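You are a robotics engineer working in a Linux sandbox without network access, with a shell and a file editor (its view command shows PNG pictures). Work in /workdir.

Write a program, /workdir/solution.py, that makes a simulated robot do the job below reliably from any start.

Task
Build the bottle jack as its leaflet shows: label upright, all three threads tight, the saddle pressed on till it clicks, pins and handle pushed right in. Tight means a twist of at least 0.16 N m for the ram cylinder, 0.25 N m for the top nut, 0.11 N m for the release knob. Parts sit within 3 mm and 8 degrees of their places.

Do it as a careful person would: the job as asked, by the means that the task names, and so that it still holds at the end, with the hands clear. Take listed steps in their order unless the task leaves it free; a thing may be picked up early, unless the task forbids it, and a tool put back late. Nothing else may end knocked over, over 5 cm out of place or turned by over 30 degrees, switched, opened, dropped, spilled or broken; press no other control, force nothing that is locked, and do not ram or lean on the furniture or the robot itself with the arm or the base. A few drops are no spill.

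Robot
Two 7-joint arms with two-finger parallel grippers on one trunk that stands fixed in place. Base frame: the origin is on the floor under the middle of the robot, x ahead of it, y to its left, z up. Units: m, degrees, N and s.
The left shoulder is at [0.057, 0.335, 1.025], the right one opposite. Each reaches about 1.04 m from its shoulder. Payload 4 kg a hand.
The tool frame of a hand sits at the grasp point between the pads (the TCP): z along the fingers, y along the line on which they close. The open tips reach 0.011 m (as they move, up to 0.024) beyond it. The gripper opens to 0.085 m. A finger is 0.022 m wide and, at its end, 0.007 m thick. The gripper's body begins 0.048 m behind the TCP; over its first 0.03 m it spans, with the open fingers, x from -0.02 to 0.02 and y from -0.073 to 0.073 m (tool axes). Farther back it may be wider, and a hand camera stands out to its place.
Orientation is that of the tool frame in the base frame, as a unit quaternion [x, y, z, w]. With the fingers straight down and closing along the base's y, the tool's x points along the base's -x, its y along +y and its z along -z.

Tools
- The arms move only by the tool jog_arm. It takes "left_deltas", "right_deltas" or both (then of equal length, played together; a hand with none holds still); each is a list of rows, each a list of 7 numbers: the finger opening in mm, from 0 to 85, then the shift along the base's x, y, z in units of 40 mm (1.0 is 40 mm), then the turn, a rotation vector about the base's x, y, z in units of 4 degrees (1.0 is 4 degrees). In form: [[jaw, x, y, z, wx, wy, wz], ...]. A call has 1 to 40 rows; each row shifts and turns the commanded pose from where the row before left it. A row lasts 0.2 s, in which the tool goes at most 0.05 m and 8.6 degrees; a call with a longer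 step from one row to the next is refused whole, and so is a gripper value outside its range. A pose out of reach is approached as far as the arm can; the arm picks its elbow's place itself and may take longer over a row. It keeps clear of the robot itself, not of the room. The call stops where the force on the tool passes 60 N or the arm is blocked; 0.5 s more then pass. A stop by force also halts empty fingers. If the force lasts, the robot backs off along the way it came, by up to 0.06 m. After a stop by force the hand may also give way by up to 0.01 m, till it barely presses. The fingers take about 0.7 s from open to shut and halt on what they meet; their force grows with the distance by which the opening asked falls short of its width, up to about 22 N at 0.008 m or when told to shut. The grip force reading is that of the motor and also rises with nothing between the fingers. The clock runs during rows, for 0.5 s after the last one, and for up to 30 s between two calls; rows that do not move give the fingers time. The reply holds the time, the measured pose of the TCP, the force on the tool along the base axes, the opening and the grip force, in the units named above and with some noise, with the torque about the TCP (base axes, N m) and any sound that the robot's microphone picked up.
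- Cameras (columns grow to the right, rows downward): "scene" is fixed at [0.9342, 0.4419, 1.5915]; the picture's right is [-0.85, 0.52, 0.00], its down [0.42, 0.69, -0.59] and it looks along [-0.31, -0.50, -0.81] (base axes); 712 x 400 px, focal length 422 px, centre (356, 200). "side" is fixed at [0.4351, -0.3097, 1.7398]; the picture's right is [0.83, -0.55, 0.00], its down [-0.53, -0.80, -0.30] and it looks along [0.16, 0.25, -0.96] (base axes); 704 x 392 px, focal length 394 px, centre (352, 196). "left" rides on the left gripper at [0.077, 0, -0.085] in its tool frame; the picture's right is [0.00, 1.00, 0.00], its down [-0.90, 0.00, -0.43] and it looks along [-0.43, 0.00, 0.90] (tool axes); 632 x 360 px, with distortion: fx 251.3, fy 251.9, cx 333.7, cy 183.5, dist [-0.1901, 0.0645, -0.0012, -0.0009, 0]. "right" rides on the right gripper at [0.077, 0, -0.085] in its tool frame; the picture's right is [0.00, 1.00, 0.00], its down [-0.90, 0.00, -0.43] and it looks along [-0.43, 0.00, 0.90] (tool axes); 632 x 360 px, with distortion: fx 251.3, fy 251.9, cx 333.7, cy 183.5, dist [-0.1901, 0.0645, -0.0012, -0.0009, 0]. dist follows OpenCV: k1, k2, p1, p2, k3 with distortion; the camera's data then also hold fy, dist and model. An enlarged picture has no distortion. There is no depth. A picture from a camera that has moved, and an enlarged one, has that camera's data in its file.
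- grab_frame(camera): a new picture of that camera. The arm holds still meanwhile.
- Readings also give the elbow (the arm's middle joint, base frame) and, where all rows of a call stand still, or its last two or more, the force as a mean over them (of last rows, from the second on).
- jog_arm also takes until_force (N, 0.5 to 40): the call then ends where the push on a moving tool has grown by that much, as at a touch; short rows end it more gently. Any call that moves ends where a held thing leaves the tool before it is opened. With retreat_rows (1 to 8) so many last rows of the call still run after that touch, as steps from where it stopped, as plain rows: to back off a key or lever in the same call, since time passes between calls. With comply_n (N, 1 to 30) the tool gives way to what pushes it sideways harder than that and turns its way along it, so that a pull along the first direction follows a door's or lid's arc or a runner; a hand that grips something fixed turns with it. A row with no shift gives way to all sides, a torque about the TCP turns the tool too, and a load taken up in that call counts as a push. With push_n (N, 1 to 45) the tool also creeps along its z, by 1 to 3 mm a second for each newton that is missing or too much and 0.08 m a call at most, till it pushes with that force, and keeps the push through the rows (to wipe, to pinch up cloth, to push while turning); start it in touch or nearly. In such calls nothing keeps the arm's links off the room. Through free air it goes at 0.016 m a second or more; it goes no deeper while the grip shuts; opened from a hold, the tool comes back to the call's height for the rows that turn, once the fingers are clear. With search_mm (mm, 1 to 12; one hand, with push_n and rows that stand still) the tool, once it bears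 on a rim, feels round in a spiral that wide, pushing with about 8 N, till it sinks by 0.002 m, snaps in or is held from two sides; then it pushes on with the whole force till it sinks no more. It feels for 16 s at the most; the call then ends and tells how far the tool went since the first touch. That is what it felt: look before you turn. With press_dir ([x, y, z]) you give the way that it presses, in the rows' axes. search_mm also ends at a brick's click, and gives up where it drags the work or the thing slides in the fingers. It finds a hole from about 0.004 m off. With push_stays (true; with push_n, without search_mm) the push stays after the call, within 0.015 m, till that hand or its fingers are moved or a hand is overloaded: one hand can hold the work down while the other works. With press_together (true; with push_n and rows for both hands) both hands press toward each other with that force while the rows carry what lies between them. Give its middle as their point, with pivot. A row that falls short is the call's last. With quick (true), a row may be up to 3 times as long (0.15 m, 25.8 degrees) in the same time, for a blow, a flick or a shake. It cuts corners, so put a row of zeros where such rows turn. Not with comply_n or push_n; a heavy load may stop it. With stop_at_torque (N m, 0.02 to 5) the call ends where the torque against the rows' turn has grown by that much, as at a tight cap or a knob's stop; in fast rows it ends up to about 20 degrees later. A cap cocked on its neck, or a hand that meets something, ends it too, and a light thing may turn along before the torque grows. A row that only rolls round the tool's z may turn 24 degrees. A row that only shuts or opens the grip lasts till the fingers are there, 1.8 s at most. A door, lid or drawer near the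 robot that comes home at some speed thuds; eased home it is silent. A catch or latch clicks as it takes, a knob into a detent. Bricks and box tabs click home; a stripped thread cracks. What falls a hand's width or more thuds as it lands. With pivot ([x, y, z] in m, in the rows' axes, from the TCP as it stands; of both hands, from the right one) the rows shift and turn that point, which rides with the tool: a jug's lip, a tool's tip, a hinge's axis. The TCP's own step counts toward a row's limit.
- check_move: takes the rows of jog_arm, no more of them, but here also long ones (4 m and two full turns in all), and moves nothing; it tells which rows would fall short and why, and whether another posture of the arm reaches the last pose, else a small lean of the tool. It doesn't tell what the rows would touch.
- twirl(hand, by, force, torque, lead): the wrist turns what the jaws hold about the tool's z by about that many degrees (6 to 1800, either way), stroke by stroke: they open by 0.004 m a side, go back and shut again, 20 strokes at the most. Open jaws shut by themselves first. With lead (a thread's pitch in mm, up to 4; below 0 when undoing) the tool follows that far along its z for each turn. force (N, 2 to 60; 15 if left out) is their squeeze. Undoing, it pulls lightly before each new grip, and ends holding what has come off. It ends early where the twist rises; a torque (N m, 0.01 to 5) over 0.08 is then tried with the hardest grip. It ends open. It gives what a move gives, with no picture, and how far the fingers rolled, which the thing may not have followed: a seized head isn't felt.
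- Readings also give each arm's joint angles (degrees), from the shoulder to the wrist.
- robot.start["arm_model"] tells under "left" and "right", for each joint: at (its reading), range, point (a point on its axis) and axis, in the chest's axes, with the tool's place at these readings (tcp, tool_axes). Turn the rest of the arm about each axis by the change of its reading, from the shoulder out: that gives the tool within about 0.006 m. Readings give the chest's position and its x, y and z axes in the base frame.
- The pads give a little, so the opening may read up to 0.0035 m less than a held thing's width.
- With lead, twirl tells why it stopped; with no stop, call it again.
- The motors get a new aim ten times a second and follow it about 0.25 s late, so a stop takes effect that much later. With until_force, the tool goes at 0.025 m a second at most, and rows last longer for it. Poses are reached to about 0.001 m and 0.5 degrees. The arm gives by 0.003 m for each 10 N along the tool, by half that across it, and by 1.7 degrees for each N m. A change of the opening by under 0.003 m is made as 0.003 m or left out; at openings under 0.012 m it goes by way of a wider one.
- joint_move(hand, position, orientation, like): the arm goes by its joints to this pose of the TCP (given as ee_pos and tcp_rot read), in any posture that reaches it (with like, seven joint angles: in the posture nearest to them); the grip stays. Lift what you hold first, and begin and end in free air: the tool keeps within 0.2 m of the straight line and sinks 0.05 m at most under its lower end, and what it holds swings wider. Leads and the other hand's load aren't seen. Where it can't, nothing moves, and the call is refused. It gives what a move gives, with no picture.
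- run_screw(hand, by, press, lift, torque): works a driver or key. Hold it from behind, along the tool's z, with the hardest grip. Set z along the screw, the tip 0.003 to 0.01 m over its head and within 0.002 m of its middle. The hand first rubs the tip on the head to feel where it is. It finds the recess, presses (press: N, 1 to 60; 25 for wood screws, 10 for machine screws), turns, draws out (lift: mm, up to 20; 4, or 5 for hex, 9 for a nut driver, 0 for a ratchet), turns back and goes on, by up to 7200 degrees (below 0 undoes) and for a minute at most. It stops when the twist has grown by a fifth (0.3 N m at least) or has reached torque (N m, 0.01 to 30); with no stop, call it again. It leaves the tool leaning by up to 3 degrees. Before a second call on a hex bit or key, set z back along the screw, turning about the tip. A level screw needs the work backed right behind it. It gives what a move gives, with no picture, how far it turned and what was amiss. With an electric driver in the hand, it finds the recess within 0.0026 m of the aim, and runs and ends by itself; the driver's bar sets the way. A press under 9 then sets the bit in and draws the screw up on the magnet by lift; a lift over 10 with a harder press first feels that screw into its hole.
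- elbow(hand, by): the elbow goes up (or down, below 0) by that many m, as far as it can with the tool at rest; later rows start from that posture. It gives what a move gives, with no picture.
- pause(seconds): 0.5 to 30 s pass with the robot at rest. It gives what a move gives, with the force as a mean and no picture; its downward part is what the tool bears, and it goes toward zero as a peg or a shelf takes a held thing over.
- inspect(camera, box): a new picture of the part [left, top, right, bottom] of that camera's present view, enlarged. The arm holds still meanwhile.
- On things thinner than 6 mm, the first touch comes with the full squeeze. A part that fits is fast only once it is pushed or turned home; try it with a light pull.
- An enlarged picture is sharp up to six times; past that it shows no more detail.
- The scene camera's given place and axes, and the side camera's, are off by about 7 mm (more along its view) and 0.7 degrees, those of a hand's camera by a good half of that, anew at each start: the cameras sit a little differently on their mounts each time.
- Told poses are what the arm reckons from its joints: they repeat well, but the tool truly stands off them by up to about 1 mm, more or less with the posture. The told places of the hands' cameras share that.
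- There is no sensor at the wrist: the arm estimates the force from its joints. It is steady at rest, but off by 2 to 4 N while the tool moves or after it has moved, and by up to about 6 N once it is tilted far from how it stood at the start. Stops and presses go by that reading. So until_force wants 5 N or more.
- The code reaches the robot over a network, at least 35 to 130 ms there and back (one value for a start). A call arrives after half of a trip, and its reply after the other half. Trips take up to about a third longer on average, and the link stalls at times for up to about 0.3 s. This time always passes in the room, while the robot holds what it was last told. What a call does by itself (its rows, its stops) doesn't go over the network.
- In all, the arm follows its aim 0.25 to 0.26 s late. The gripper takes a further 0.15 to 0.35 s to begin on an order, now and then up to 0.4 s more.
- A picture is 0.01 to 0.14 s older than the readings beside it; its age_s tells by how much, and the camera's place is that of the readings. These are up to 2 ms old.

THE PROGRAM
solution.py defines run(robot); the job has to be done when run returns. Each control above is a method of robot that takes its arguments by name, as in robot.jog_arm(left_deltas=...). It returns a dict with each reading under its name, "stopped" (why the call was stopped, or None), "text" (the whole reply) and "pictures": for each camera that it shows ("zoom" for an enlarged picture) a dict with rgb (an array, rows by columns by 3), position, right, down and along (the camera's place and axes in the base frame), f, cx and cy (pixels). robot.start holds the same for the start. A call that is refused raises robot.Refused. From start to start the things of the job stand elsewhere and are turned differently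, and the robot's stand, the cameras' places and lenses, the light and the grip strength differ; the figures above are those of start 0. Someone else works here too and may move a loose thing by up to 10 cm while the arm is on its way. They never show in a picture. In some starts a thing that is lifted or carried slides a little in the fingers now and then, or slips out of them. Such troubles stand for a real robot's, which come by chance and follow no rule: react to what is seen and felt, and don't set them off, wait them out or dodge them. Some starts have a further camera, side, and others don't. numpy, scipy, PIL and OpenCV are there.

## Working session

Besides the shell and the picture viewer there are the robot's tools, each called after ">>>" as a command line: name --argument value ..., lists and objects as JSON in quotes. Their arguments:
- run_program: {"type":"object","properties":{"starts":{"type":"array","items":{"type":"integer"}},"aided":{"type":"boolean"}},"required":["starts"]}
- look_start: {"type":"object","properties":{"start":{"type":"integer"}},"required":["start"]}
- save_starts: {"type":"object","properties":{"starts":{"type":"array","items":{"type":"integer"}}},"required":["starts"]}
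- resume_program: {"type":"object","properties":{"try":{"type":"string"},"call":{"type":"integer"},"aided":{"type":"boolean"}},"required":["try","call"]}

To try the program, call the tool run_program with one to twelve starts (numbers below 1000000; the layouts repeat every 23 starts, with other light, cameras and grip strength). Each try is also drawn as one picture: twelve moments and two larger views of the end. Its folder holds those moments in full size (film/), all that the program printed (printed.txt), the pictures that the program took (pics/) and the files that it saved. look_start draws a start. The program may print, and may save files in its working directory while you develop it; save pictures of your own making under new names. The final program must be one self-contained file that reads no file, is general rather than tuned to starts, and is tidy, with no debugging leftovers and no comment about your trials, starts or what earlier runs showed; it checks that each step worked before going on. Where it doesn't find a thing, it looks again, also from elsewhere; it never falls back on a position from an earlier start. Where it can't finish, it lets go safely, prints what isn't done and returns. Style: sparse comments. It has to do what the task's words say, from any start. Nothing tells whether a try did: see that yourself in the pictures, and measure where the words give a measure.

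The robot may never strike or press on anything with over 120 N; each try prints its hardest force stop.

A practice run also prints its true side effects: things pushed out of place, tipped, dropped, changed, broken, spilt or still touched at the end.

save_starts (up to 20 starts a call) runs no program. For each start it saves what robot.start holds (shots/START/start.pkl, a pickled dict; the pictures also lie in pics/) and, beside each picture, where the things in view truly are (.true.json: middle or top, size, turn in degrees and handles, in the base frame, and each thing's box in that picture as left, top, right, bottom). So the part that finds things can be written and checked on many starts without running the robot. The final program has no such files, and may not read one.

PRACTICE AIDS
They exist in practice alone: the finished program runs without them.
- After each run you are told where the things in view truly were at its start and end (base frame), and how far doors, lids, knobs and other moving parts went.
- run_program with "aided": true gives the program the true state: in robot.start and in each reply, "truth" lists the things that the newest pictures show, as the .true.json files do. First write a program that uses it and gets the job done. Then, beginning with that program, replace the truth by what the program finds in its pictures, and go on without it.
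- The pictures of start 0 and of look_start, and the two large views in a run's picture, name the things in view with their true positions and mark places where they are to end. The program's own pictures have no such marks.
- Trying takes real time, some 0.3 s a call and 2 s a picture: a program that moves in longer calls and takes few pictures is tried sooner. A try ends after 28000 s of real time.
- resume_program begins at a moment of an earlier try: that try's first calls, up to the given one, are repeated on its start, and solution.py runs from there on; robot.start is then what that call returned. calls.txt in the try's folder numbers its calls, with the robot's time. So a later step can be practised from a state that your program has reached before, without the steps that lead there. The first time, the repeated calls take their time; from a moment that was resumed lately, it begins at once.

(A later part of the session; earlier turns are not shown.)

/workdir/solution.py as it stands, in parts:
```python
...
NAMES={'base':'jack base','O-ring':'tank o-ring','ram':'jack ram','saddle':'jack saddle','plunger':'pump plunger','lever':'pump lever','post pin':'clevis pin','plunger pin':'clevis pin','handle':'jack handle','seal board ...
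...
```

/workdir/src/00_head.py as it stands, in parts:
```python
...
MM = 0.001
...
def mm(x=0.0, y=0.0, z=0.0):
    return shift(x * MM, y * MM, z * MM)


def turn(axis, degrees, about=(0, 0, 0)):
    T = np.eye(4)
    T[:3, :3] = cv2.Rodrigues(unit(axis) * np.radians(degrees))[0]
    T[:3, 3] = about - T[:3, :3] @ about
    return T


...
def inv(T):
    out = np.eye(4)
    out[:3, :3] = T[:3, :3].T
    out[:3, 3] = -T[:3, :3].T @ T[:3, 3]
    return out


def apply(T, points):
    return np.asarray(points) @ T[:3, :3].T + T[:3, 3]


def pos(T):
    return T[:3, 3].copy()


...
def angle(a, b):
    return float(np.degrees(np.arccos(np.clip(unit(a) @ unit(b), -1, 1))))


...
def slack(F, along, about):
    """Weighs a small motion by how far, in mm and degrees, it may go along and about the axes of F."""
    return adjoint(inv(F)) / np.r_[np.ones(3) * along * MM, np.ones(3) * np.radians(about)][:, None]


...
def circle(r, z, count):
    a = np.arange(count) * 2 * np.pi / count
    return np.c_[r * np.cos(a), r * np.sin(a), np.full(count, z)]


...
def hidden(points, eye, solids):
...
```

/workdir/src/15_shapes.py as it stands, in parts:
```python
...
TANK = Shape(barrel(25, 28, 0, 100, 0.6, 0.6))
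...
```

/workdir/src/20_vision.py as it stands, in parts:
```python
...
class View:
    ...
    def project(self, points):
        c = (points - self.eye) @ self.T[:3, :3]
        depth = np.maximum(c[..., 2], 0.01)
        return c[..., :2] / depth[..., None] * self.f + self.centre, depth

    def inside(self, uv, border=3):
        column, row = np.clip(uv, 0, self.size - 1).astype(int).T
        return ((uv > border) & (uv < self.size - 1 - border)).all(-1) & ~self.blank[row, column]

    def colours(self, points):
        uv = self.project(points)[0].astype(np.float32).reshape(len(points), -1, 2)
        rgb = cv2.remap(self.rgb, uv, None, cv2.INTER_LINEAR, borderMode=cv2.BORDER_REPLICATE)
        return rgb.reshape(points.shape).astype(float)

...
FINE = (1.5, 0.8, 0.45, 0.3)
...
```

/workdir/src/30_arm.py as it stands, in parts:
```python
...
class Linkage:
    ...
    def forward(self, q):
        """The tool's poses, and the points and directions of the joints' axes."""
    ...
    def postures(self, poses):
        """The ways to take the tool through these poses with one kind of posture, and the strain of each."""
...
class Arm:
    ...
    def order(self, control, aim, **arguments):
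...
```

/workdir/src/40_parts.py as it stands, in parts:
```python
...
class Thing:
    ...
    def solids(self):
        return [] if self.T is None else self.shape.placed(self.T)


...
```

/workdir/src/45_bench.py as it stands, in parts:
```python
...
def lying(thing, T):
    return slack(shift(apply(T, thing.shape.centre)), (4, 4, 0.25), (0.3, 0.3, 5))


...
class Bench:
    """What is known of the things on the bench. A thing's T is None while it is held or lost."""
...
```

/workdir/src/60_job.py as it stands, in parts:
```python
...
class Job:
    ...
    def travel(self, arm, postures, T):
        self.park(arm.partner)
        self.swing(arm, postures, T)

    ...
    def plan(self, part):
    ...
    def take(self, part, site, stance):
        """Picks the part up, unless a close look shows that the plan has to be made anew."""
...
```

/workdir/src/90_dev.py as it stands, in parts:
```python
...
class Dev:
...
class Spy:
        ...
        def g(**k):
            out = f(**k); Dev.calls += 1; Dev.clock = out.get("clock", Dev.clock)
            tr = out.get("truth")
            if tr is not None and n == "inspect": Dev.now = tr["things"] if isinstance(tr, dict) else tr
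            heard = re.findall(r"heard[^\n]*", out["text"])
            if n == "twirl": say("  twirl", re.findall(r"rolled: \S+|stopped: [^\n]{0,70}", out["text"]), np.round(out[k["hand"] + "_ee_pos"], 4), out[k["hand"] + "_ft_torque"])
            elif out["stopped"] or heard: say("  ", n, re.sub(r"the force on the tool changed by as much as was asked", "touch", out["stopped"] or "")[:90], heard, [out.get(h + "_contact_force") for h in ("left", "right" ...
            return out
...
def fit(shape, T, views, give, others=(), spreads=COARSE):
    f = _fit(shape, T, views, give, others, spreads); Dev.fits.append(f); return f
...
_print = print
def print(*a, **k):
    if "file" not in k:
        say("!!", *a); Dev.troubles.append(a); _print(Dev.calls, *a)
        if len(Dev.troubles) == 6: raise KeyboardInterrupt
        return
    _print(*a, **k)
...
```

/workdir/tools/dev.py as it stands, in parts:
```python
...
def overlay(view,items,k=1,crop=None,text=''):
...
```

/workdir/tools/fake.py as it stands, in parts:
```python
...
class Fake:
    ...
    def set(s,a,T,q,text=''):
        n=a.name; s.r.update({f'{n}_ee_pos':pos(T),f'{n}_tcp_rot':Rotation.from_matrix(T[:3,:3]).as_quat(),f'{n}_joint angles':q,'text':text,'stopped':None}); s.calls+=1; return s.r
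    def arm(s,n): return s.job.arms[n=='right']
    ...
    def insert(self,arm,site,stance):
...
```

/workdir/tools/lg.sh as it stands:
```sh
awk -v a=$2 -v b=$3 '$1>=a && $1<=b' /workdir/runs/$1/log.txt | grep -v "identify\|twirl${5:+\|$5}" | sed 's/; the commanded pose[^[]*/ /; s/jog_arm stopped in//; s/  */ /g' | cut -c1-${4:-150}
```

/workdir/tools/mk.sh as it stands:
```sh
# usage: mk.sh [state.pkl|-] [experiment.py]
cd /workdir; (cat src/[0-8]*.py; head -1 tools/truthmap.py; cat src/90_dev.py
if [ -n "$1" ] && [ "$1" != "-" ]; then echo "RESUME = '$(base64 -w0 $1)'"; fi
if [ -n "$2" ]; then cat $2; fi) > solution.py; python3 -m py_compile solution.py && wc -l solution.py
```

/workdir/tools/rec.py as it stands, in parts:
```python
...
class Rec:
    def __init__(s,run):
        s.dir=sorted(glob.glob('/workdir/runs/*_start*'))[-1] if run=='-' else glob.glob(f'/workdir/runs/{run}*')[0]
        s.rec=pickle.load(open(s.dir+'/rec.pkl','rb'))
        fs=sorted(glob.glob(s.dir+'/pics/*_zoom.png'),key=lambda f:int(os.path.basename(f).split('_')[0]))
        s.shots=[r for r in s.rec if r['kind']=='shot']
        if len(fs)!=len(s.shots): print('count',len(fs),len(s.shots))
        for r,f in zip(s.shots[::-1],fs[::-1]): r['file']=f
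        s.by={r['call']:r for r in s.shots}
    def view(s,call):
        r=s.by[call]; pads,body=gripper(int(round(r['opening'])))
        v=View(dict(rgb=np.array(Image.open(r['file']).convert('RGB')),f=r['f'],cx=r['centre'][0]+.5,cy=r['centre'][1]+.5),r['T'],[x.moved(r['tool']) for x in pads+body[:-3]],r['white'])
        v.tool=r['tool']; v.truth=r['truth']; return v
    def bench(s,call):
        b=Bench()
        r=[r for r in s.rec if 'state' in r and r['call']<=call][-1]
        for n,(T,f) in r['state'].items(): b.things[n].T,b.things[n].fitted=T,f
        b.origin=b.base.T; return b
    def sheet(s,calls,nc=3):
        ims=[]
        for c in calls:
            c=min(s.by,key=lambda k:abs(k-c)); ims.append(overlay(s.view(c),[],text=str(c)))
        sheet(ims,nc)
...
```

```bash
cd /workdir && export OMP_NUM_THREADS=1 OPENBLAS_NUM_THREADS=1 && cat > /tmp/e1.py <<'E'
import sys; sys.path.insert(0,'tools')
from rec import *
def shade(shape,T,view,others):
    r=shape.solids[0].size[:2].mean()
    line=apply(T,circle(r,2*MM,60))
    shows=view.inside(view.project(line)[0])&~hidden(line,view.eye,view.screens+others)
    if not shows.any(): return 0,0,0
    v=((view.colours(line[shows])+10)/view.white).max(1)
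    return shows.mean(),np.percentile(v,50),np.percentile(v,85)
for run in sys.argv[1:]:
    R=Rec(run); out=[]; neg=0
    for r in R.rec:
        name=None
        if r['kind']=='height' and r['name'] in('O-ring','wiper ring'): name=r['name']; tag='+'
        elif r['kind']=='height' and r['name'] in('release knob','top nut') and neg<3: name='O-ring' if r['name'][0]=='r' else 'wiper ring'; tag='-'; neg+=1
        if not name: continue
        b=R.bench(r['call']); part=b.things[name]; view=R.view(r['call']+1)
        if tag=='-' and name=='O-ring': view=R.view(r['call'])
        place=b.base.T@part.goal
        starts=[place@mm(z=z) for z in (0,4,8)]+[place @ turn(Z, a) @ mm(z=4.5) @ turn(Y, 0.26 / part.shape.radius) for a in range(0, 360, 60)]
        give=slack(place,(0.8,0.8,6),(5,5,1)); others=b.solids(part)
        fs=[fit(part.shape,T,[view],give,others,(2.5,*FINE)) for T in starts]
        f=max(fs,key=lambda f:f.score); g=min(fs,key=lambda f:shade(part.shape,f.T,view,others)[2]-f.score/2)
        t=[t for t in view.truth if t['name']==NAMES.get(name,name)]
        z=lambda f: round((inv(place)@f.T)[2,3]*1000,1)
        tz=round((t[0]['centre'][2]-place[2,3])*1000-2) if t and tag=='+' else None
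        print(run[4:],r['call'],tag,name[:2],f"s{f.score:.2f} z{z(f)}",np.round(shade(part.shape,f.T,view,others),2),f"| s{g.score:.2f} z{z(g)}",np.round(shade(part.shape,g.T,view,others),2),"true",tz)
E
(python3 /tmp/e1.py 057_start0 057_start1/ 057_start3 057_start8 > /tmp/a.txt 2>&1 & python3 /tmp/e1.py 057_start11 057_start14 057_start20 056_start8 056_start11 > /tmp/b.txt 2>&1; wait); cat /tmp/a.txt /tmp/b.txt | cut -c1-110
```

```text
Traceback (most recent call last):
  File "/tmp/e1.py", line 24, in <module>
    t=[t for t in view.truth if t['name']==NAMES.get(name,name)]
                                           ^^^^^
NameError: name 'NAMES' is not defined
Traceback (most recent call last):
  File "/tmp/e1.py", line 24, in <module>
    t=[t for t in view.truth if t['name']==NAMES.get(name,name)]
                                           ^^^^^
NameError: name 'NAMES' is not defined
```

```bash
cd /workdir && export OMP_NUM_THREADS=1 OPENBLAS_NUM_THREADS=1 && sed -i "s/^from rec import \*/from rec import *\nexec(open('tools\/truthmap.py').readline())/" /tmp/e1.py
(python3 /tmp/e1.py 057_start0 057_start1/ 057_start3 057_start8 > /tmp/a.txt 2>&1 & python3 /tmp/e1.py 057_start11 057_start14 057_start20 056_start8 056_start11 > /tmp/b.txt 2>&1; wait); cat /tmp/a.txt /tmp/b.txt | cut -c1-110
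```

```text
start0 120 - O- s0.61 z10.4 [1.   0.75 1.09] | s0.61 z10.4 [1.   0.75 1.09] true None
start0 172 - O- s0.59 z10.3 [1.   0.74 1.05] | s0.58 z9.9 [1.   0.74 1.04] true None
start0 200 + O- s0.45 z-2.6 [0.17 0.4  0.55] | s0.39 z1.5 [0.57 0.43 0.49] true -1
start0 212 + O- s0.40 z4.3 [0.63 0.53 0.68] | s0.32 z5.5 [0.77 0.35 0.43] true -1
start0 250 + O- s0.62 z-0.6 [0.77 0.38 0.44] | s0.62 z-0.6 [0.77 0.38 0.44] true -1
start0 396 - wi s0.49 z1.7 [0.48 0.56 0.67] | s0.49 z1.7 [0.48 0.56 0.67] true None
start0 432 + wi s0.67 z2.6 [0.65 1.02 1.18] | s0.45 z2.1 [0.68 0.71 1.06] true 0
Traceback (most recent call last):
  File "/tmp/e1.py", line 12, in <module>
    R=Rec(run); out=[]; neg=0
  File "/workdir/tools/rec.py", line 7, in __init__
    s.rec=pickle.load(open(s.dir+'/rec.pkl','rb'))
                      ~~~~^^^^^^^^^^^^^^^^^^^^^^^
NotADirectoryError: [Errno 20] Not a directory: '/workdir/runs/057_start1/state_371.pkl/rec.pkl'
start11 102 - O- s0.58 z9.9 [1.   0.79 1.14] | s0.58 z9.9 [1.   0.79 1.14] true None
start11 154 - O- s0.59 z10.1 [1.   0.83 1.23] | s0.59 z10.1 [1.   0.83 1.23] true None
start11 182 + O- s0.52 z-1.4 [0.32 0.51 1.09] | s0.44 z3.4 [0.55 0.45 0.58] true -1
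start11 357 - wi s0.39 z5.7 [0.68 0.7  0.9 ] | s0.37 z0.0 [0.43 0.59 0.71] true None
start11 396 + wi s0.71 z0.6 [0.65 1.25 1.42] | s0.43 z4.6 [0.67 0.73 0.86] true 0
start14 100 - O- s0.62 z10.3 [1.   0.57 0.78] | s0.60 z9.9 [1.   0.57 0.77] true None
start14 152 - O- s0.64 z10.1 [1.   0.62 0.84] | s0.64 z10.1 [1.   0.62 0.84] true None
start14 181 + O- s0.74 z-1.0 [0.37 0.34 0.79] | s0.46 z2.8 [0.6  0.55 0.63] true -1
start14 503 - wi s0.46 z0.9 [0.4  0.58 0.59] | s0.46 z0.9 [0.4  0.58 0.59] true None
start14 539 + wi s0.73 z3.1 [0.62 1.18 1.34] | s0.68 z2.7 [0.63 1.15 1.23] true 0
start14 552 + wi s0.68 z1.3 [0.67 1.06 1.39] | s0.44 z5.6 [0.67 0.88 1.09] true 0
start20 183 - O- s0.60 z9.6 [1.   0.9  1.25] | s0.60 z9.6 [1.   0.9  1.25] true None
start20 235 - O- s0.60 z9.6 [1.   0.9  1.26] | s0.60 z9.6 [1.   0.9  1.26] true None
start20 263 + O- s0.71 z-0.9 [0.37 0.33 0.52] | s0.71 z-0.9 [0.37 0.33 0.52] true -1
start20 406 - wi s0.50 z3.8 [0.68 0.68 0.86] | s0.41 z0.8 [0.5  0.54 0.7 ] true None
start20 441 + wi s0.74 z0.6 [0.63 1.24 1.42] | s0.46 z5.6 [0.68 0.76 1.  ] true 0
start8 116 - O- s0.60 z10.2 [1.   0.57 0.82] | s0.60 z10.2 [1.   0.57 0.82] true None
start8 168 - O- s0.57 z10.1 [1.   0.62 0.89] | s0.57 z10.1 [1.   0.62 0.89] true None
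start8 190 + O- s0.40 z2.2 [0.75 0.38 0.59] | s0.32 z3.2 [0.63 0.4  0.49] true 11
start8 202 + O- s0.69 z-0.6 [1.   0.33 0.71] | s0.48 z3.8 [1.   0.28 0.36] true 1
start11 103 - O- s0.59 z10.0 [1.   0.8  1.15] | s0.58 z9.8 [1.   0.78 1.14] true None
start11 155 - O- s0.58 z9.8 [1.   0.84 1.2 ] | s0.58 z9.8 [1.   0.84 1.2 ] true None
start11 180 + O- s0.60 z2.8 [0.67 0.51 0.69] | s0.40 z3.3 [0.6  0.45 0.53] true 4
start11 196 + O- s0.76 z4.9 [1.   0.49 0.58] | s0.76 z4.9 [1.   0.49 0.58] true 4
start11 205 + O- s0.77 z5.0 [1.   0.46 0.56] | s0.77 z5.0 [1.   0.46 0.56] true 4
start11 214 + O- s0.74 z4.9 [1.   0.47 0.55] | s0.74 z4.9 [1.   0.47 0.55] true 4
start11 250 + O- s0.62 z7.9 [1.   0.5  0.66] | s0.62 z7.9 [1.   0.5  0.66] true 5
start11 272 + O- s0.77 z4.7 [1.   0.5  0.58] | s0.77 z4.7 [1.   0.5  0.58] true 4
start11 281 + O- s0.76 z4.9 [1.   0.5  0.59] | s0.76 z4.9 [1.   0.5  0.59] true 4
start11 290 + O- s0.73 z5.1 [1.   0.5  0.58] | s0.73 z5.1 [1.   0.5  0.58] true 4
start11 328 + O- s0.57 z8.0 [1.   0.48 0.58] | s0.57 z8.0 [1.   0.48 0.58] true 5
start11 350 + O- s0.75 z4.9 [1.   0.42 0.49] | s0.75 z4.9 [1.   0.42 0.49] true 4
start11 359 + O- s0.78 z5.4 [1.   0.48 0.57] | s0.78 z5.4 [1.   0.48 0.57] true 4
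start11 368 + O- s0.77 z5.0 [1.   0.45 0.52] | s0.77 z5.0 [1.   0.45 0.52] true 4
start11 406 + O- s0.65 z8.8 [0.93 0.49 0.54] | s0.65 z8.8 [0.93 0.49 0.54] true 6
start11 430 + O- s0.78 z5.0 [1.   0.47 0.54] | s0.78 z5.0 [1.   0.47 0.54] true 5
start11 438 + O- s0.74 z4.9 [1.   0.44 0.52] | s0.74 z4.9 [1.   0.44 0.52] true 4
start11 446 + O- s0.74 z5.0 [1.   0.47 0.56] | s0.74 z5.0 [1.   0.47 0.56] true 4
start11 483 + O- s0.62 z9.1 [1.   0.43 0.49] | s0.62 z9.1 [1.   0.43 0.49] true 5
start11 506 + O- s0.78 z5.2 [1.   0.47 0.54] | s0.78 z5.2 [1.   0.47 0.54] true 4
start11 515 + O- s0.77 z5.1 [1.   0.44 0.52] | s0.77 z5.1 [1.   0.44 0.52] true 4
start11 524 + O- s0.78 z4.8 [1.   0.49 0.58] | s0.78 z4.8 [1.   0.49 0.58] true 4
start11 560 + O- s0.67 z8.2 [1.   0.51 0.61] | s0.67 z8.2 [1.   0.51 0.61] true 5
start11 582 + O- s0.76 z4.8 [1.   0.52 0.6 ] | s0.76 z4.8 [1.   0.52 0.6 ] true 4
start11 591 + O- s0.78 z5.0 [1.   0.5  0.59] | s0.78 z5.0 [1.   0.5  0.59] true 4
start11 600 + O- s0.76 z4.7 [1.   0.45 0.52] | s0.76 z4.7 [1.   0.45 0.52] true 4
start11 638 + O- s0.57 z8.0 [1.   0.42 0.5 ] | s0.57 z8.0 [1.   0.42 0.5 ] true 5
start11 660 + O- s0.74 z4.7 [1.   0.49 0.56] | s0.74 z4.7 [1.   0.49 0.56] true 4
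start11 669 + O- s0.75 z4.8 [1.   0.45 0.53] | s0.75 z4.8 [1.   0.45 0.53] true 4
start11 678 + O- s0.77 z4.8 [1.   0.45 0.54] | s0.77 z4.8 [1.   0.45 0.54] true 4
start11 716 + O- s0.67 z8.8 [0.93 0.51 0.55] | s0.67 z8.8 [0.93 0.51 0.55] true 6
start11 740 + O- s0.74 z4.9 [1.   0.48 0.57] | s0.74 z4.9 [1.   0.48 0.57] true 4
start11 748 + O- s0.76 z4.8 [1.   0.44 0.51] | s0.76 z4.8 [1.   0.44 0.51] true 4
start11 756 + O- s0.76 z5.0 [1.   0.44 0.52] | s0.76 z5.0 [1.   0.44 0.52] true 4
```

```bash
cd /workdir && export OMP_NUM_THREADS=1 OPENBLAS_NUM_THREADS=1 && sed -i "s|glob.glob(f'/workdir/runs/{run}\*')\[0\]|sorted(glob.glob(f'/workdir/runs/{run}*'))[0]|" tools/rec.py && cat > /tmp/e2.py <<'E'
import sys; sys.path.insert(0,'tools')
from rec import *
def shades(view,pts,others):
    shows=view.inside(view.project(pts)[0])&~hidden(pts,view.eye,view.screens+others)
    return ((view.colours(pts[shows])+10)/view.white) if shows.sum()>5 else np.full((1,3),np.nan)
for run in sys.argv[1:]:
    R=Rec(run); n=0; neg=0; w=0
    for r in R.rec:
        if r['kind']!='height': continue
        b=R.bench(r['call'])
        if r['name']=='wiper ring' and not w:
            w=1; part=b.things['wiper ring']; view=R.view(r['call']+1)
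            print('  wiper',np.median(shades(view,apply(b.base.T@part.goal,circle(0.0146,0.003,60)),b.solids(part)),0).round(2))
        if r['name']=='O-ring' and n<2: n+=1; tag='+'
        elif r['name']=='release knob' and not neg: neg=1; tag='-'
        else: continue
        part=b.things['O-ring']; view=R.view(r['call']); others=b.solids(part)
        boss=np.median(shades(view,apply(b.base.T,circle(0.0185,0.030,60)),others).max(1))
        out=[np.percentile(shades(view,apply(b.base.T@part.goal,circle(0.026,(z+2)*MM,60)),others).max(1),40) for z in (0,3,6,9)]
        print(run[4:],r['call'],tag,f"boss {boss:.2f}",np.round(out,2),f"{np.nanmin(out)/boss:.2f}", round(angle(view.eye-pos(b.base.T),Z)))
E
python3 /tmp/e2.py 057_start0 057_start1 057_start3 057_start8 057_start11 057_start14 057_start20 056_start8 056_start11 2>&1 | cut -c1-110
```

```text
start0 120 - boss 1.40 [0.76 0.74 0.73 0.66] 0.47 8
start0 200 + boss 1.32 [0.5  0.36 0.32 0.34] 0.24 35
start0 212 + boss 0.84 [0.26 0.25 0.38 0.35] 0.30 51
  wiper [0.4  0.66 1.1 ]
start1 101 - boss 1.42 [0.75 0.72 0.72 0.63] 0.44 8
start1 182 + boss 0.79 [0.44 0.44 0.37 0.41] 0.47 34
start1 199 + boss nan [0.32 0.32 0.36 0.39] nan 5
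  wiper [0.45 0.48 0.49]
start3 120 - boss 1.11 [0.57 0.56 0.53 0.51] 0.46 8
start3 196 + boss 0.75 [0.32 0.31 0.37 0.48] 0.41 33
start3 210 + boss 1.05 [0.37 0.41 0.43 0.47] 0.35 51
start8 120 - boss 1.15 [0.59 0.58 0.57 0.53] 0.46 8
start8 195 + boss 0.70 [0.36 0.39 0.31 0.37] 0.44 34
start8 208 + boss 0.99 [0.39 0.45 0.34 0.49] 0.34 51
start11 102 - boss 1.45 [0.76 0.73 0.73 0.64] 0.44 9
start11 182 + boss 1.22 [0.47 0.37 0.31 0.34] 0.26 36
  wiper [0.42 0.75 1.29]
start14 100 - boss 1.10 [0.54 0.55 0.54 0.52] 0.47 7
start14 181 + boss 0.93 [0.35 0.37 0.42 0.38] 0.38 33
  wiper [0.37 0.58 1.  ]
start20 183 - boss 1.56 [0.89 0.87 0.9  0.73] 0.47 7
start20 263 + boss 0.65 [0.29 0.3  0.35 0.31] 0.45 34
  wiper [0.44 0.73 1.26]
start8 116 - boss 1.09 [0.55 0.54 0.53 0.51] 0.47 8
start8 190 + boss 0.71 [0.36 0.39 0.32 0.36] 0.46 33
start8 202 + boss 0.84 [0.31 0.29 0.3  0.34] 0.35 22
start11 103 - boss 1.47 [0.76 0.75 0.75 0.67] 0.46 9
start11 180 + boss 1.24 [0.45 0.38 0.36 0.43] 0.29 35
start11 196 + boss 0.95 [0.36 0.38 0.4  0.42] 0.38 22
```

```bash
cd /workdir && sh tools/lg.sh 057_start3 264 400 150 " base\|squeeze\| spot" | head -20; sed -n 300,316p runs/057_start3/calls.txt | tr '\n' ';' | cut -c1-900; echo; grep -v "^ *[0-9]* *[0-9]* *identify" runs/057_start8/log.txt | awk '$1>=209 && $1<=360' | cut -c1-200;  grep "identify O-ring" runs/057_start8/log.txt | awk '$1>=209 && $1<=360' | cut -c1-200; sed -n 209,256p runs/057_start8/calls.txt | grep -v inspect | tr '\n' ';'
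```

```text
 264 531 survey 9s missing []
 264 531 finish
 266 531 height O-ring 4.9 s0.53/0.59x9 e[-0.7 -1.1 -1.7] y162 t9
 281 576 row 19 (left hand): touch [] [[0.7, 2.4, 0.4]]
 283 580 press O-ring (6, 2.5) 7.2
 285 580 height O-ring 9.9 s0.53/0.59x9 e[-0.8 0.5 6.5] y162 t9
 292 598 row 22 (left hand): touch [] [[0.9, 1.5, 0.0]]
 294 602 press O-ring (6, 2.5) 2.7
 296 602 height O-ring 8.8 s0.48/0.56x9 e[ 0.3 -0.4 4.9] y162 t9
 296 602 INSTALL ram cylinder
 296 602 PLAN ram cylinder to goal left tilt 45/45 w31.8 cost 1.9 0s
 312 638 !! ram cylinder: joint_move was refused: it found no way there; nothing moved
 320 648 load ram cylinder True s0.31/0.42x14 slid [-1.1 0. 3.6] [-0. 0.6 0.1] e[ 0.4 -0.1 0.8] y116 t89
 321 651 let go at [-206.2 -70. -0.7] F [-3. 2.4 -1.2]
 326 660 !! ram cylinder: there is no clear way for the right arm
 356 686 survey 13s missing []
 356 686 PLAN ram cylinder to goal left tilt 45/45 w31.8 cost 1.9 0s
 373 732 !! ram cylinder: joint_move was refused: it found no way there; nothing moved
 382 743 load ram cylinder True s0.49/0.49x14 slid [-0.4 0. -0. ] [-0.1 -0.1 0.1] e[0. 0.5 0.5] y121 t90
 383 746 let go at [-206. -70.5 -0.7] F [-0.5 4.1 0.4]
300 612.6 s joint_move;301 615.4 s joint_move;302 618.2 s joint_move;303 621.1 s joint_move;304 622.1 s joint_move;305 623.5 s jog_arm;306 623.6 s inspect;307 626.5 s jog_arm;308 628.4 s jog_arm;309 630.6 s jog_arm;310 632.7 s joint_move;311 635.2 s joint_move;312 638.0 s joint_move;313 639.3 s joint_move;314 641.9 s joint_move;315 644.4 s joint_move;316 645.4 s joint_move;

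 209   438  height O-ring None s0.25/0.44x9 e[-0.5 -0.2 -8.6] y150 t3
 209   438 !! O-ring: the O-ring is not on the jack
 250   478 survey 13s missing ['O-ring']
 253   488 !! O-ring: there is no clear way for the right arm
 279   494 survey 10s missing ['O-ring']
 315   504 survey 14s missing ['O-ring']
 349   514 survey 13s missing ['O-ring']
 352   523 !! O-ring: there is no clear way for the right arm
 244   478  identify O-ring False rough [0.44] zoom [0.25] 
 246   478  identify O-ring False rough [0.51] zoom [0.45] 
 246   478  identify O-ring False rough [0.25, 0.21, 0.19, 0.18] zoom [] 
 246   478  identify O-ring False rough [0.25, 0.21, 0.19, 0.18] zoom [] 
 250   478  identify O-ring False rough [0.44, 0.39, 0.23, 0.21] zoom [0.44, 0.31] 
 277   494  identify O-ring False rough [0.47] zoom [0.3] 
 279   494  identify O-ring False rough [0.58] zoom [0.41] 
 279   494  identify O-ring False rough [0.2, 0.19, 0.19, 0.17] zoom [] 
 279   494  identify O-ring False rough [0.2, 0.19, 0.19, 0.17] zoom [] 
 279   494  identify O-ring False rough [0.25, 0.24, 0.22, 0.18] zoom [] 
 303   504  identify O-ring False rough [0.39] zoom [0.31] 
 305   504  identify O-ring False rough [0.48] zoom [0.4] 
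 309   504  identify O-ring False rough [0.5, 0.35, 0.22, 0.2] zoom [0.36, 0.21] 
 313   504  identify O-ring False rough [0.5, 0.35, 0.22, 0.2] zoom [0.36, 0.22] 
 315   504  identify O-ring False rough [0.37, 0.23, 0.2, 0.19] zoom [0.5] 
 339   514  identify O-ring False rough [0.49] zoom [0.25] 
 341   514  identify O-ring False rough [0.53] zoom [0.45] 
 343   514  identify O-ring False rough [0.26, 0.23, 0.21, 0.19] zoom [0.19] 
 345   514  identify O-ring False rough [0.26, 0.23, 0.21, 0.19] zoom [0.2] 
 349   514  identify O-ring False rough [0.49, 0.44, 0.25, 0.21] zoom [0.41, 0.36] 
210 441.5 s joint_move;211 444.1 s joint_move;212 446.7 s joint_move;213 449.3 s joint_move;214 452.0 s joint_move;215 454.6 s joint_move;216 456.3 s jog_arm;217 459.2 s joint_move;218 462.1 s joint_move;219 465.0 s joint_move;220 467.9 s joint_move;221 470.7 s joint_move;222 473.6 s joint_move;223 476.5 s joint_move;224 478.2 s jog_arm;251 485.1 s joint_move;252 487.1 s joint_move;253 487.8 s jog_arm;254 490.7 s joint_move;255 491.5 s jog_arm;256 493.5 s joint_move;
```

```bash
cd /workdir && cat tools/fake.py tools/fk.sh; sed -n 285,300p runs/057_start1/calls.txt | tr '\n' ';'
```

```text
import os,sys,json,time,traceback; sys.path.insert(0,'tools')
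from dev import *
exec(open('tools/truthmap.py').read())
class Fake:
    class Refused(Exception): pass
    def __init__(s,k):
        s.start=pickle.load(open(f'shots/{k}/start.pkl','rb')); s.r=dict(s.start); s.r['text']=''; s.time=0; s.calls=0
    def set(s,a,T,q,text=''):
        n=a.name; s.r.update({f'{n}_ee_pos':pos(T),f'{n}_tcp_rot':Rotation.from_matrix(T[:3,:3]).as_quat(),f'{n}_joint angles':q,'text':text,'stopped':None}); s.calls+=1; return s.r
    def arm(s,n): return s.job.arms[n=='right']
    def jog_arm(s,left_deltas=None,right_deltas=None,until_force=None):
        a=s.arm('left' if left_deltas else 'right'); T=a.aim.copy(); q=a.q; rows=left_deltas or right_deltas; assert len(rows)<=40
        for r in rows:
            assert norm(r[1:4])*.04<=.05 and norm(r[4:])*4<=8.6
            p=pos(T)+np.array(r[1:4])*.04; T=from_twist(np.r_[0,0,0,np.radians(np.array(r[4:])*4)])@T; T[:3,3]=p
            for _ in range(4):
                (t,),(P,),(A,)=a.linkage.forward(q); J=np.r_[np.cross(A,pos(t)-P).T,0.15*A.T]
                q=q+np.degrees(J.T@np.linalg.solve(J@J.T+1e-4*np.eye(6),np.r_[pos(T)-pos(t),0.15*rotvec(T[:3,:3]@t[:3,:3].T)]))
            if a.linkage.reach(T)>0.733: print('   !reach',round(a.linkage.reach(T),3))
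        if (np.abs(q)>np.abs(a.linkage.range).max(1)).any(): print('   !limit',q.round())
        s.time+=0.5+0.2*len(rows); jaw=rows[-1][0]
        s.r[f'{a.name}_opening']=(jaw if jaw else s.width)*MM
        return s.set(a,T,q,'heard: snap')
    def joint_move(s,hand,position,orientation,like):
        a=s.arm(hand); T=shift(position); T[:3,:3]=Rotation.from_quat(orientation).as_matrix(); s.time+=1+np.abs(like-a.q).max()/20
        return s.set(a,T,np.array(like))
    def twirl(s,hand,**k):
        a=s.arm(hand); return s.set(a,a.T,a.q,'fingers rolled: 500 torque asked for')
def go(k):
    R=Fake(k); job=R.job=Job(R); b=job.bench; R.width=0
    tr=list({(t['name'],tuple(t['centre'])):t for f in glob.glob(f'shots/{k}/pics/*.true.json') for t in json.load(open(f))['things']}.values())
    TP=true_poses(tr,b.things)
    if 'base' not in TP: TP['base']=shift(*{0:(0.689,-0.04),1:(0.589,-0.09),2:(0.589,0.01),3:(0.589,0.01)}.get(k,(0.639,-0.04)),0.74)@mm(10,34)
    def survey(self,arms,due):
        if self.origin is None:
            for n,T in TP.items(): self.things[n].T=T
            self.origin=self.base.T; c=self.things['ram cylinder']; c.lay=c.T is not None and abs(c.T[2,2])<.5
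    def height(self,part,arms,around):
        P=self.base.T@part.goal; part.T=frame(pos(P),part.T[:3,1],P[:3,2]); return 0.
    Bench.survey=survey; Job.prepare=lambda s:[a.move(mm(z=1120-a.T[2,3]/MM)@a.aim,30) for a in s.arms]; Bench.spot=lambda *a:None; Bench.spot_base=lambda *a:None; Bench.spot_load=lambda *a:True
    Bench.spot_place=lambda self,arm:self.base.T@arm.load.goal; Bench.height=height
    Arm.calibrate=lambda s:True; Arm.shoot=lambda *a:None; Arm.shoot_load=lambda a,way:(a.move(shift(way)@a.aim,8),a.move(shift(-way)@a.aim,8)); Job.turn_label=lambda *a:None
    out=[]; plan,approach=Job.plan,Job.approach
    def tl(T): return round(angle(T[:3,2],-Z))
    def p(self,part):
        t=time.time(); m=plan(self,part)
        out.append(f"{part.name.split()[-1][:4]}{'' if m.end.target is not None else '>'} {m.pick.arm.name[0]}{tl(m.pick.tool)}/{tl(m.place.tool)} {m.total:.1f}"+(f"[{time.time()-t:.0f}s]" if time.time()-t>2 else '')); return m
    def ap(self,st): R.width=st.hold.width; approach(self,st)
    class J(Job): plan=p; approach=ap
    job.__class__=J
    ins=Job.insert
    def insert(self,arm,site,stance):
        part=arm.load
        if part.shape is CYLINDER and not (os.environ.get('FLIP') and part.either_end and b.things['ram cylinder'].lay):
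            g=arm.glide
            def glide(legs,touch=10):
                if len(legs)==5: legs=[(mm(z=4.5)@T,s) for T,s in legs]
                return g(legs,touch)
            arm.glide=glide; ins(self,arm,site,stance); del arm.glide
        else: ins(self,arm,site,stance)
    J.insert=insert
    t=time.time(); job.run(); print(k,f'cpu {time.time()-t:.0f}s robot {R.time:.0f}s calls {R.calls} drag',((pos(b.base.T)-pos(b.origin))*1000).round()[:2],'|'.join(out),flush=True)
if __name__=='__main__':
    for k in map(int,sys.argv[1:]): go(k)
export OMP_NUM_THREADS=1 OPENBLAS_NUM_THREADS=1
(timeout 560 python3 tools/fake.py $1 > /tmp/f1 2>&1 &  timeout 560 python3 tools/fake.py $2 >/tmp/f2 2>&1; wait); cat /tmp/f1 /tmp/f2 | grep -v "^Not done\|^   *[~^]" | uniq -c | cut -c6-${3:-330}
285 581.9 s joint_move;286 584.7 s joint_move;287 587.4 s joint_move;288 590.0 s joint_move;289 591.6 s joint_move;290 593.0 s jog_arm;291 593.1 s inspect;292 596.0 s jog_arm;293 597.9 s jog_arm;294 600.1 s jog_arm;295 602.0 s joint_move;296 603.9 s joint_move;297 604.9 s jog_arm;298 605.0 s inspect;299 606.0 s jog_arm;300 606.1 s inspect;
```

```bash
cd /workdir && export OMP_NUM_THREADS=1 OPENBLAS_NUM_THREADS=1 && cat > tools/replan.py <<'E'
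import sys; sys.path.insert(0,'tools')
from fake import *
def load(run,call):
    d=pickle.load(open(f'runs/{run}/state_{call}.pkl','rb')); R=Fake(0); R.start.update(d['start']); job=R.job=Job(R); R.width=0
    job.bench.origin=d['origin']
    for n,v in d['things'].items(): vars(job.bench.things[n]).update(v)
    for a,v in zip(job.arms,d['arms']):
        vars(a).update(v); P,s=a.linkage.postures([a.aim]); a.q=P[s.argmin(),0]; a.T=a.aim; R.set(a,a.T,a.q)
    return R,job,job.bench.things[d['part']]
if __name__=='__main__':
    np.set_printoptions(suppress=True,linewidth=200)
    R,job,part=load(sys.argv[1],int(sys.argv[2])); m=job.plan(part); arm=m.pick.arm
    Bench.spot=lambda *a:None; R.width=m.pick.hold.width
    jm=R.joint_move
    def j(hand,position,orientation,like):
        if hand==arm.name: print(np.round(like),np.round(position,3),np.round(Rotation.from_quat(orientation).as_matrix()[:,2],2),np.round(Rotation.from_quat(orientation).as_matrix()[:,0],2))
        return jm(hand,position,orientation,like)
    R.joint_move=j; job.take(part,m.start,m.pick); print('taken',arm.q.round(),pos(arm.T).round(3)); job.travel(arm,m.place.postures[:,-1],m.place.look); print(arm.linkage.range.T)
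E
python3 tools/replan.py 057_start3 296; python3 tools/replan.py 057_start1 278
```

```text
[  17.   28.  -23.  120.  -50.  -26. -138.] [0.584 0.048 0.952] [ 0.73 -0.26 -0.63] [-0.6   0.18 -0.78]
[ 12.  33. -26. 113. -42. -10. -95.] [ 0.571 -0.007  0.915] [ 0.54 -0.43 -0.72] [-0.17  0.78 -0.6 ]
[  8.  38. -29. 106. -35.   6. -52.] [ 0.549 -0.039  0.889] [ 0.32 -0.55 -0.77] [ 0.55  0.77 -0.32]
[  3.  44. -32.  99. -28.  23.  -9.] [ 0.523 -0.045  0.872] [ 0.09 -0.61 -0.79] [ 0.99  0.17 -0.02]
[ -2.  49. -35.  92. -20.  39.  34.] [ 0.5   -0.025  0.862] [-0.13 -0.61 -0.78] [ 0.79 -0.54  0.29]
[ -6.  55. -38.  85. -13.  56.  76.] [0.48  0.018 0.856] [-0.33 -0.57 -0.75] [ 0.13 -0.82  0.56]
[-11.  60. -41.  78.  -5.  72. 119.] [0.465 0.081 0.854] [-0.51 -0.5  -0.71] [-0.51 -0.48  0.71]
[-10.  66. -39.  78.  -3.  68. 121.] [0.466 0.081 0.796] [-0.51 -0.49 -0.71] [-0.51 -0.49  0.71]
taken [ -9.  65. -40.  82.  -4.  64. 120.] [0.446 0.061 0.795]
[-13.  45. -47.  78. -12.  81. 112.] [0.432 0.062 1.007] [-0.48 -0.51 -0.71] [-0.53 -0.47  0.7 ]
[-11.  36. -40.  90.  23.  46. 116.] [0.598 0.16  0.931] [ 0.22 -0.19 -0.96] [-0.85 -0.52 -0.1 ]
[ -9.  28. -33. 101.  58.  12. 119.] [0.69  0.152 1.018] [ 0.7  -0.25 -0.67] [-0.69 -0.01 -0.72]
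[ -8.  19. -25. 112.  93. -23. 122.] [0.58  0.051 1.056] [ 0.53 -0.65 -0.54] [-0.22  0.51 -0.83]
[ -3.  43. -22. 108.  91. -19. 135.] [0.593 0.054 0.853] [ 0.35 -0.61 -0.71] [-0.35  0.62 -0.71]
[[-175. -126. -175.    2. -175. -117. -175.]
 [ 175.  126.  175.  145.  175.  117.  175.]]
[ -30.   -4.    0.   69.   -0.  109. -119.] [0.312 0.475 1.269] [ 0.09  0.05 -0.99] [-0.86  0.52 -0.05]
[ -23.    5.   -5.   81.   27.   73. -100.] [0.459 0.599 1.209] [ 0.21  0.51 -0.83] [-0.46  0.8   0.38]
[-16.  14. -10.  92.  54.  36. -81.] [0.652 0.542 1.164] [ 0.63  0.52 -0.58] [0.28 0.55 0.79]
[ -9.  23. -16. 104.  81.   0. -62.] [0.714 0.262 1.043] [ 0.79 -0.15 -0.59] [ 0.54 -0.3   0.79]
[ -1.  32. -21. 116. 108. -36. -43.] [0.457 0.003 0.926] [ 0.08 -0.76 -0.65] [-0.04 -0.65  0.76]
[  1.  50. -20. 112. 105. -30. -33.] [0.464 0.003 0.796] [ 0.   -0.71 -0.71] [-0.   -0.71  0.71]
taken [  4.  50. -21. 110. 104. -28. -35.] [ 0.464 -0.025  0.796]
[  2.  33. -22. 115. 106. -33. -44.] [ 0.457 -0.025  0.926] [ 0.08 -0.76 -0.65] [-0.03 -0.65  0.76]
[ -0.  39. -29. 100.  65.  -2. -60.] [0.673 0.028 0.941] [ 0.57 -0.5  -0.66] [ 0.69 -0.16  0.71]
[ -3.  45. -36.  85.  25.  30. -75.] [0.671 0.064 0.9  ] [ 0.36 -0.34 -0.87] [0.78 0.63 0.07]
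[ -5.  51. -43.  69. -15.  62. -91.] [ 0.557 -0.034  0.98 ] [-0.2  -0.69 -0.7 ] [ 0.2   0.67 -0.71]
[ -1.  65. -39.  64. -12.  55. -85.] [ 0.602 -0.045  0.852] [-0.18 -0.68 -0.71] [ 0.18  0.68 -0.71]
[[-175. -126. -175.    2. -175. -117. -175.]
 [ 175.  126.  175.  145.  175.  117.  175.]]
```

```bash
cd /workdir && cat > exp/t2.py <<'E'
def EXPERIMENT(job):
    b = job.bench; part = b.things["ram cylinder"]; m = job.plan(part); arm = m.pick.arm
    job.take(part, m.start, m.pick)
    def jm(like, tag, use=True):
        pose = arm.linkage.forward(like)[0][0]
        try:
            arm.order("joint_move", pose, hand=arm.name, position=pos(pose).tolist(), orientation=Rotation.from_matrix(pose[:3, :3]).as_quat().tolist(), **({"like": like.tolist()} if use else {}))
            _print(tag, like.round(), "->", arm.q.round(), Dev.clock); return True
        except Trouble as t: _print(tag, like.round(), t); return False
    def swing(q, T=None):
        for like in np.linspace(arm.q, q, int(np.abs(q - arm.q).max() / 45) + 2)[1:]:
            if not jm(like, "go"):
                a = arm.q.copy()
                for t in (1.1, 0.9, 0.75, 0.5, 0.25):
                    if jm(a + (like - a) * t, f" part {t}"): break
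                jm(like, " again")
    arm.swing = swing
    job.travel(arm, m.place.postures[:, -1], m.place.look)
E
sh tools/mk.sh runs/057_start3/state_296.pkl exp/t2.py
```

```text
2092 solution.py
```

>>> resume_program --try "057_start3" --call 296 --aided true

```text
start 3: the program ran to its end; ended at 644 s after 23 calls; force stops 0; side effects: bj cylinder is still touched; picture: runs/060_start3/film.png
truly, at the start (base frame, m): tank o-ring middle [0.512, 0.177, 0.769], turned -86.0 degrees; oil tank middle [0.625, 0.386, 0.79], turned -123.0 degrees; jack ram middle [0.605, 0.281, 0.82], turned -86.0 degrees; wiper ring middle [0.518, 0.273, 0.769], turned -86.0 degrees; pump plunger middle [0.615, -0.169, 0.786], turned -104.0 degrees; pump lever middle [0.705, 0.038, 0.753], turned -56.0 degrees; clevis pin middle [0.496, -0.143, 0.775], turned -104.0 degrees; clevis pin middle [0.482, -0.2, 0.775], turned -104.0 degrees; jack handle middle [0.547, -0.286, 0.778], turned -14.0 degrees; ram cylinder middle [0.437, 0.054, 0.756], turned -136.0 degrees; top nut middle [0.604, 0.188, 0.771], turned -86.0 degrees; jack saddle middle [0.71, -0.056, 0.75], turned 171.0 degrees; release knob middle [0.426, -0.056, 0.753], turned 135.0 degrees; jack parts board middle [0.563, -0.224, 0.759], turned -104.0 degrees; jack parts board middle [0.601, 0.228, 0.755], turned -86.0 degrees; paste tin middle [0.559, 0.476, 0.749], turned -90.0 degrees
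truly, at the end (base frame, m): tank o-ring middle [0.599, 0.044, 0.765], turned 162.0 degrees; oil tank middle [0.625, 0.386, 0.79], turned -123.0 degrees; jack ram middle [0.605, 0.281, 0.82], turned -86.0 degrees; wiper ring middle [0.518, 0.273, 0.769], turned -86.0 degrees; pump plunger middle [0.615, -0.169, 0.786], turned -104.0 degrees; pump lever middle [0.705, 0.038, 0.753], turned -56.0 degrees; clevis pin middle [0.496, -0.143, 0.775], turned -104.0 degrees; clevis pin middle [0.482, -0.2, 0.775], turned -104.0 degrees; jack handle middle [0.547, -0.286, 0.778], turned -14.0 degrees; ram cylinder middle [0.6, 0.04, 0.839], turned 135.0 degrees; top nut middle [0.604, 0.189, 0.771], turned -86.0 degrees; jack saddle middle [0.71, -0.056, 0.75], turned 171.0 degrees; release knob middle [0.556, 0.0, 0.771], turned -71.0 degrees; jack base middle [0.589, 0.01, 0.788], turned -90.0 degrees; jack parts board middle [0.601, 0.229, 0.755], turned -86.0 degrees; jack parts board middle [0.563, -0.224, 0.759], turned -104.0 degrees
truly, parts that move: seal kit box left front ear turns from 90 (shut) to 0 (open) degrees: -0 at the start, -0 to -0 on the way, -0 at the end
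go [-13.  46. -49.  77. -11.  81. 111.] -> [-14.  46. -50.  77. -10.  82. 110.] 632.0
go [-12.  37. -42.  89.  24.  47. 114.] -> [-11.  37. -41.  89.  23.  47. 115.] 634.5
go [-10.  28. -33. 101.  59.  12. 118.] -> [-10.  28. -34. 100.  58.  12. 119.] 637.3
go [ -8.  19. -25. 112.  93. -23. 122.] joint_move was refused: it found no way there; nothing moved
 part 1.1 [ -7.  18. -24. 113.  97. -26. 123.] joint_move was refused: it found no way there; nothing moved
 part 0.9 [ -8.  20. -26. 111.  90. -19. 122.] joint_move was refused: it found no way there; nothing moved
 part 0.75 [ -8.  22. -28. 109.  85. -14. 122.] joint_move was refused: it found no way there; nothing moved
 part 0.5 [ -9.  24. -30. 106.  76.  -5. 121.] -> [ -8.  24. -29. 107.  70.  -5. 127.] 639.6
 again [ -8.  19. -25. 112.  93. -23. 122.] -> [ -8.  19. -26. 112.  94. -22. 121.] 641.5
go [ -3.  43. -22. 108.  91. -19. 135.] -> [ -4.  44. -22. 108.  90. -19. 137.] 643.5
done 0 calls 315 clock 644 real 420
```

```bash
cd /workdir && sh tools/lg.sh 057_start14 270 420 150 " base\|squeeze\| spot\|survey" | grep -A30 "INSTALL oil" | head -30; sh tools/lg.sh 057_start1 705 800 150 " base\|squeeze\| spot\| load\| place" | head -16
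```

```text
 705 1434 row 33 (right hand): touch [] [[2.4, 0.2, -4.4]]
 713 1450 row 32 (right hand): touch [] [[0.4, -1.1, -1.5]]
 721 1467 row 34 (right hand): touch [] [[-0.2, -0.2, -5.0]]
 730 1486 row 38 (right hand): touch [] [[1.8, -0.3, -1.1]]
 730 1486 let go at [ 0.6 -0.2 3.6] F [ 1.8 -0.3 -1.1]
 732 1488 finish
 734 1488 height oil tank None s0.34/0.35x2 e[-0. 0.4 -3. ] y-91 t1
 734 1488 !! oil tank: the oil tank is not on the jack
 769 1527 label -4 True True
 769 1527 survey 13s missing []
 769 1527 finish
 771 1527 height oil tank 2.0 s0.62/0.63x2 e[-0.5 0.2 -1.1] y-91 t1
 787 1574 label 2 True True
 787 1574 INSTALL ram
 787 1574 PLAN ram to goal left tilt 15/15 w24 cost 0.6 0s
```

```bash
cd /workdir && awk '/INSTALL oil/{f=1} /INSTALL ram$/{f=0} f' runs/057_start14/log.txt | grep -v "identify\| base\|squeeze" | cut -c1-130; for s in 0 1 11 20; do awk '/INSTALL oil/{f=1} /INSTALL ram$/{f=0} f' runs/057_start$s/log.txt | grep "label\|height" | cut -c12-100 | tr '\n' ';'; echo; done
```

```text
 258   629 INSTALL oil tank
 258   629 PLAN oil tank to goal left tilt 15/15 w55.6 cost 0.8 0s
 262   635  spot oil tank s0.75/0.75x1 moved [ 0.3  0.  -0. ] e[ 0.8 -0.  -0. ] y-44 t0
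 278   668   load oil tank True s0.67/0.67x1 slid [-0.6 -0.   0.2] [ 0.3 -2.1 -0. ] e[0.6 0.  0.5] y-93 t2
 280   668   place s0.72/0.72x1 [ 0.  -0.1  0. ] [0. 0. 0.]
 281   677   let go at [ 0.2 -0.8  0. ] F [ 0.2  1.1 -2.2]
 283   680  finish
 285   680  height oil tank -1.0 s0.52/0.53x2 e[ 1.2 -0.4 -0.7] y-93 t0
 289   686   label -71 True False
 309   732   label 109 True False
 327   773   label -68 True False
 346   818   label 44 True False
 357   844 !! oil tank: the label of the tank is not in sight
 385   869 survey 12s missing []
 385   869  finish
 387   869  height oil tank -1.6 s0.63/0.64x2 e[ 0.6  0.8 -1.6] y-94 t0
 403   916   label -1 True True
 height oil tank -1.5 s0.7/0.7x2 e[-1.3  0.9 -1.4] y-85 t0;  label 7 True True;
  label -7 True True;  label -3 True True; height oil tank None s0.34/0.35x2 e[-0.   0.4 -3. ] y-91 t1;  label -4 True True; height oil tank 2.0 s0.62/0.63x2 e[-0.5  0.2 -1.1] y-91 t1;  label 2 True True;
 height oil tank 0.2 s0.6/0.6x2 e[-0.2  0.3  0.4] y-85 t0;  label 7 True True;  label 0 True True;
 height oil tank -0.5 s0.65/0.65x2 e[ 0.2  1.  -0.3] y-82 t0;  label 8 True True;
```

```bash
cd /workdir && export OMP_NUM_THREADS=1 OPENBLAS_NUM_THREADS=1 && python3 - <<'E'
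import sys; sys.path.insert(0,'tools')
from rec import *
R=Rec("057_start14"); b=R.bench(285); part=b.things['oil tank']; ims=[]
T=b.base.T@part.goal
for c in (288,289,402,403):
    v=R.view(c); f=fit(TANK,T,[v],lying(part,T),b.solids(part)); print(c,f.score,(pos(f.T)-pos(T))*1000,v.white)
    ims.append(overlay(v,[(TANK,f.T)],text=str(c)))
sheet(ims,2)
E
```

```text
288 0.0 [0. 0. 0.] [149. 141. 129.]
289 0.5366113637574856 [-0.505  0.506  0.   ] [176. 171. 163.]
402 0.5679095999159589 [ 1.416 -1.42   0.018] [145. 138. 126.]
403 0.5611143524221396 [-0.637  1.738 -0.002] [163. 158. 151.]
```

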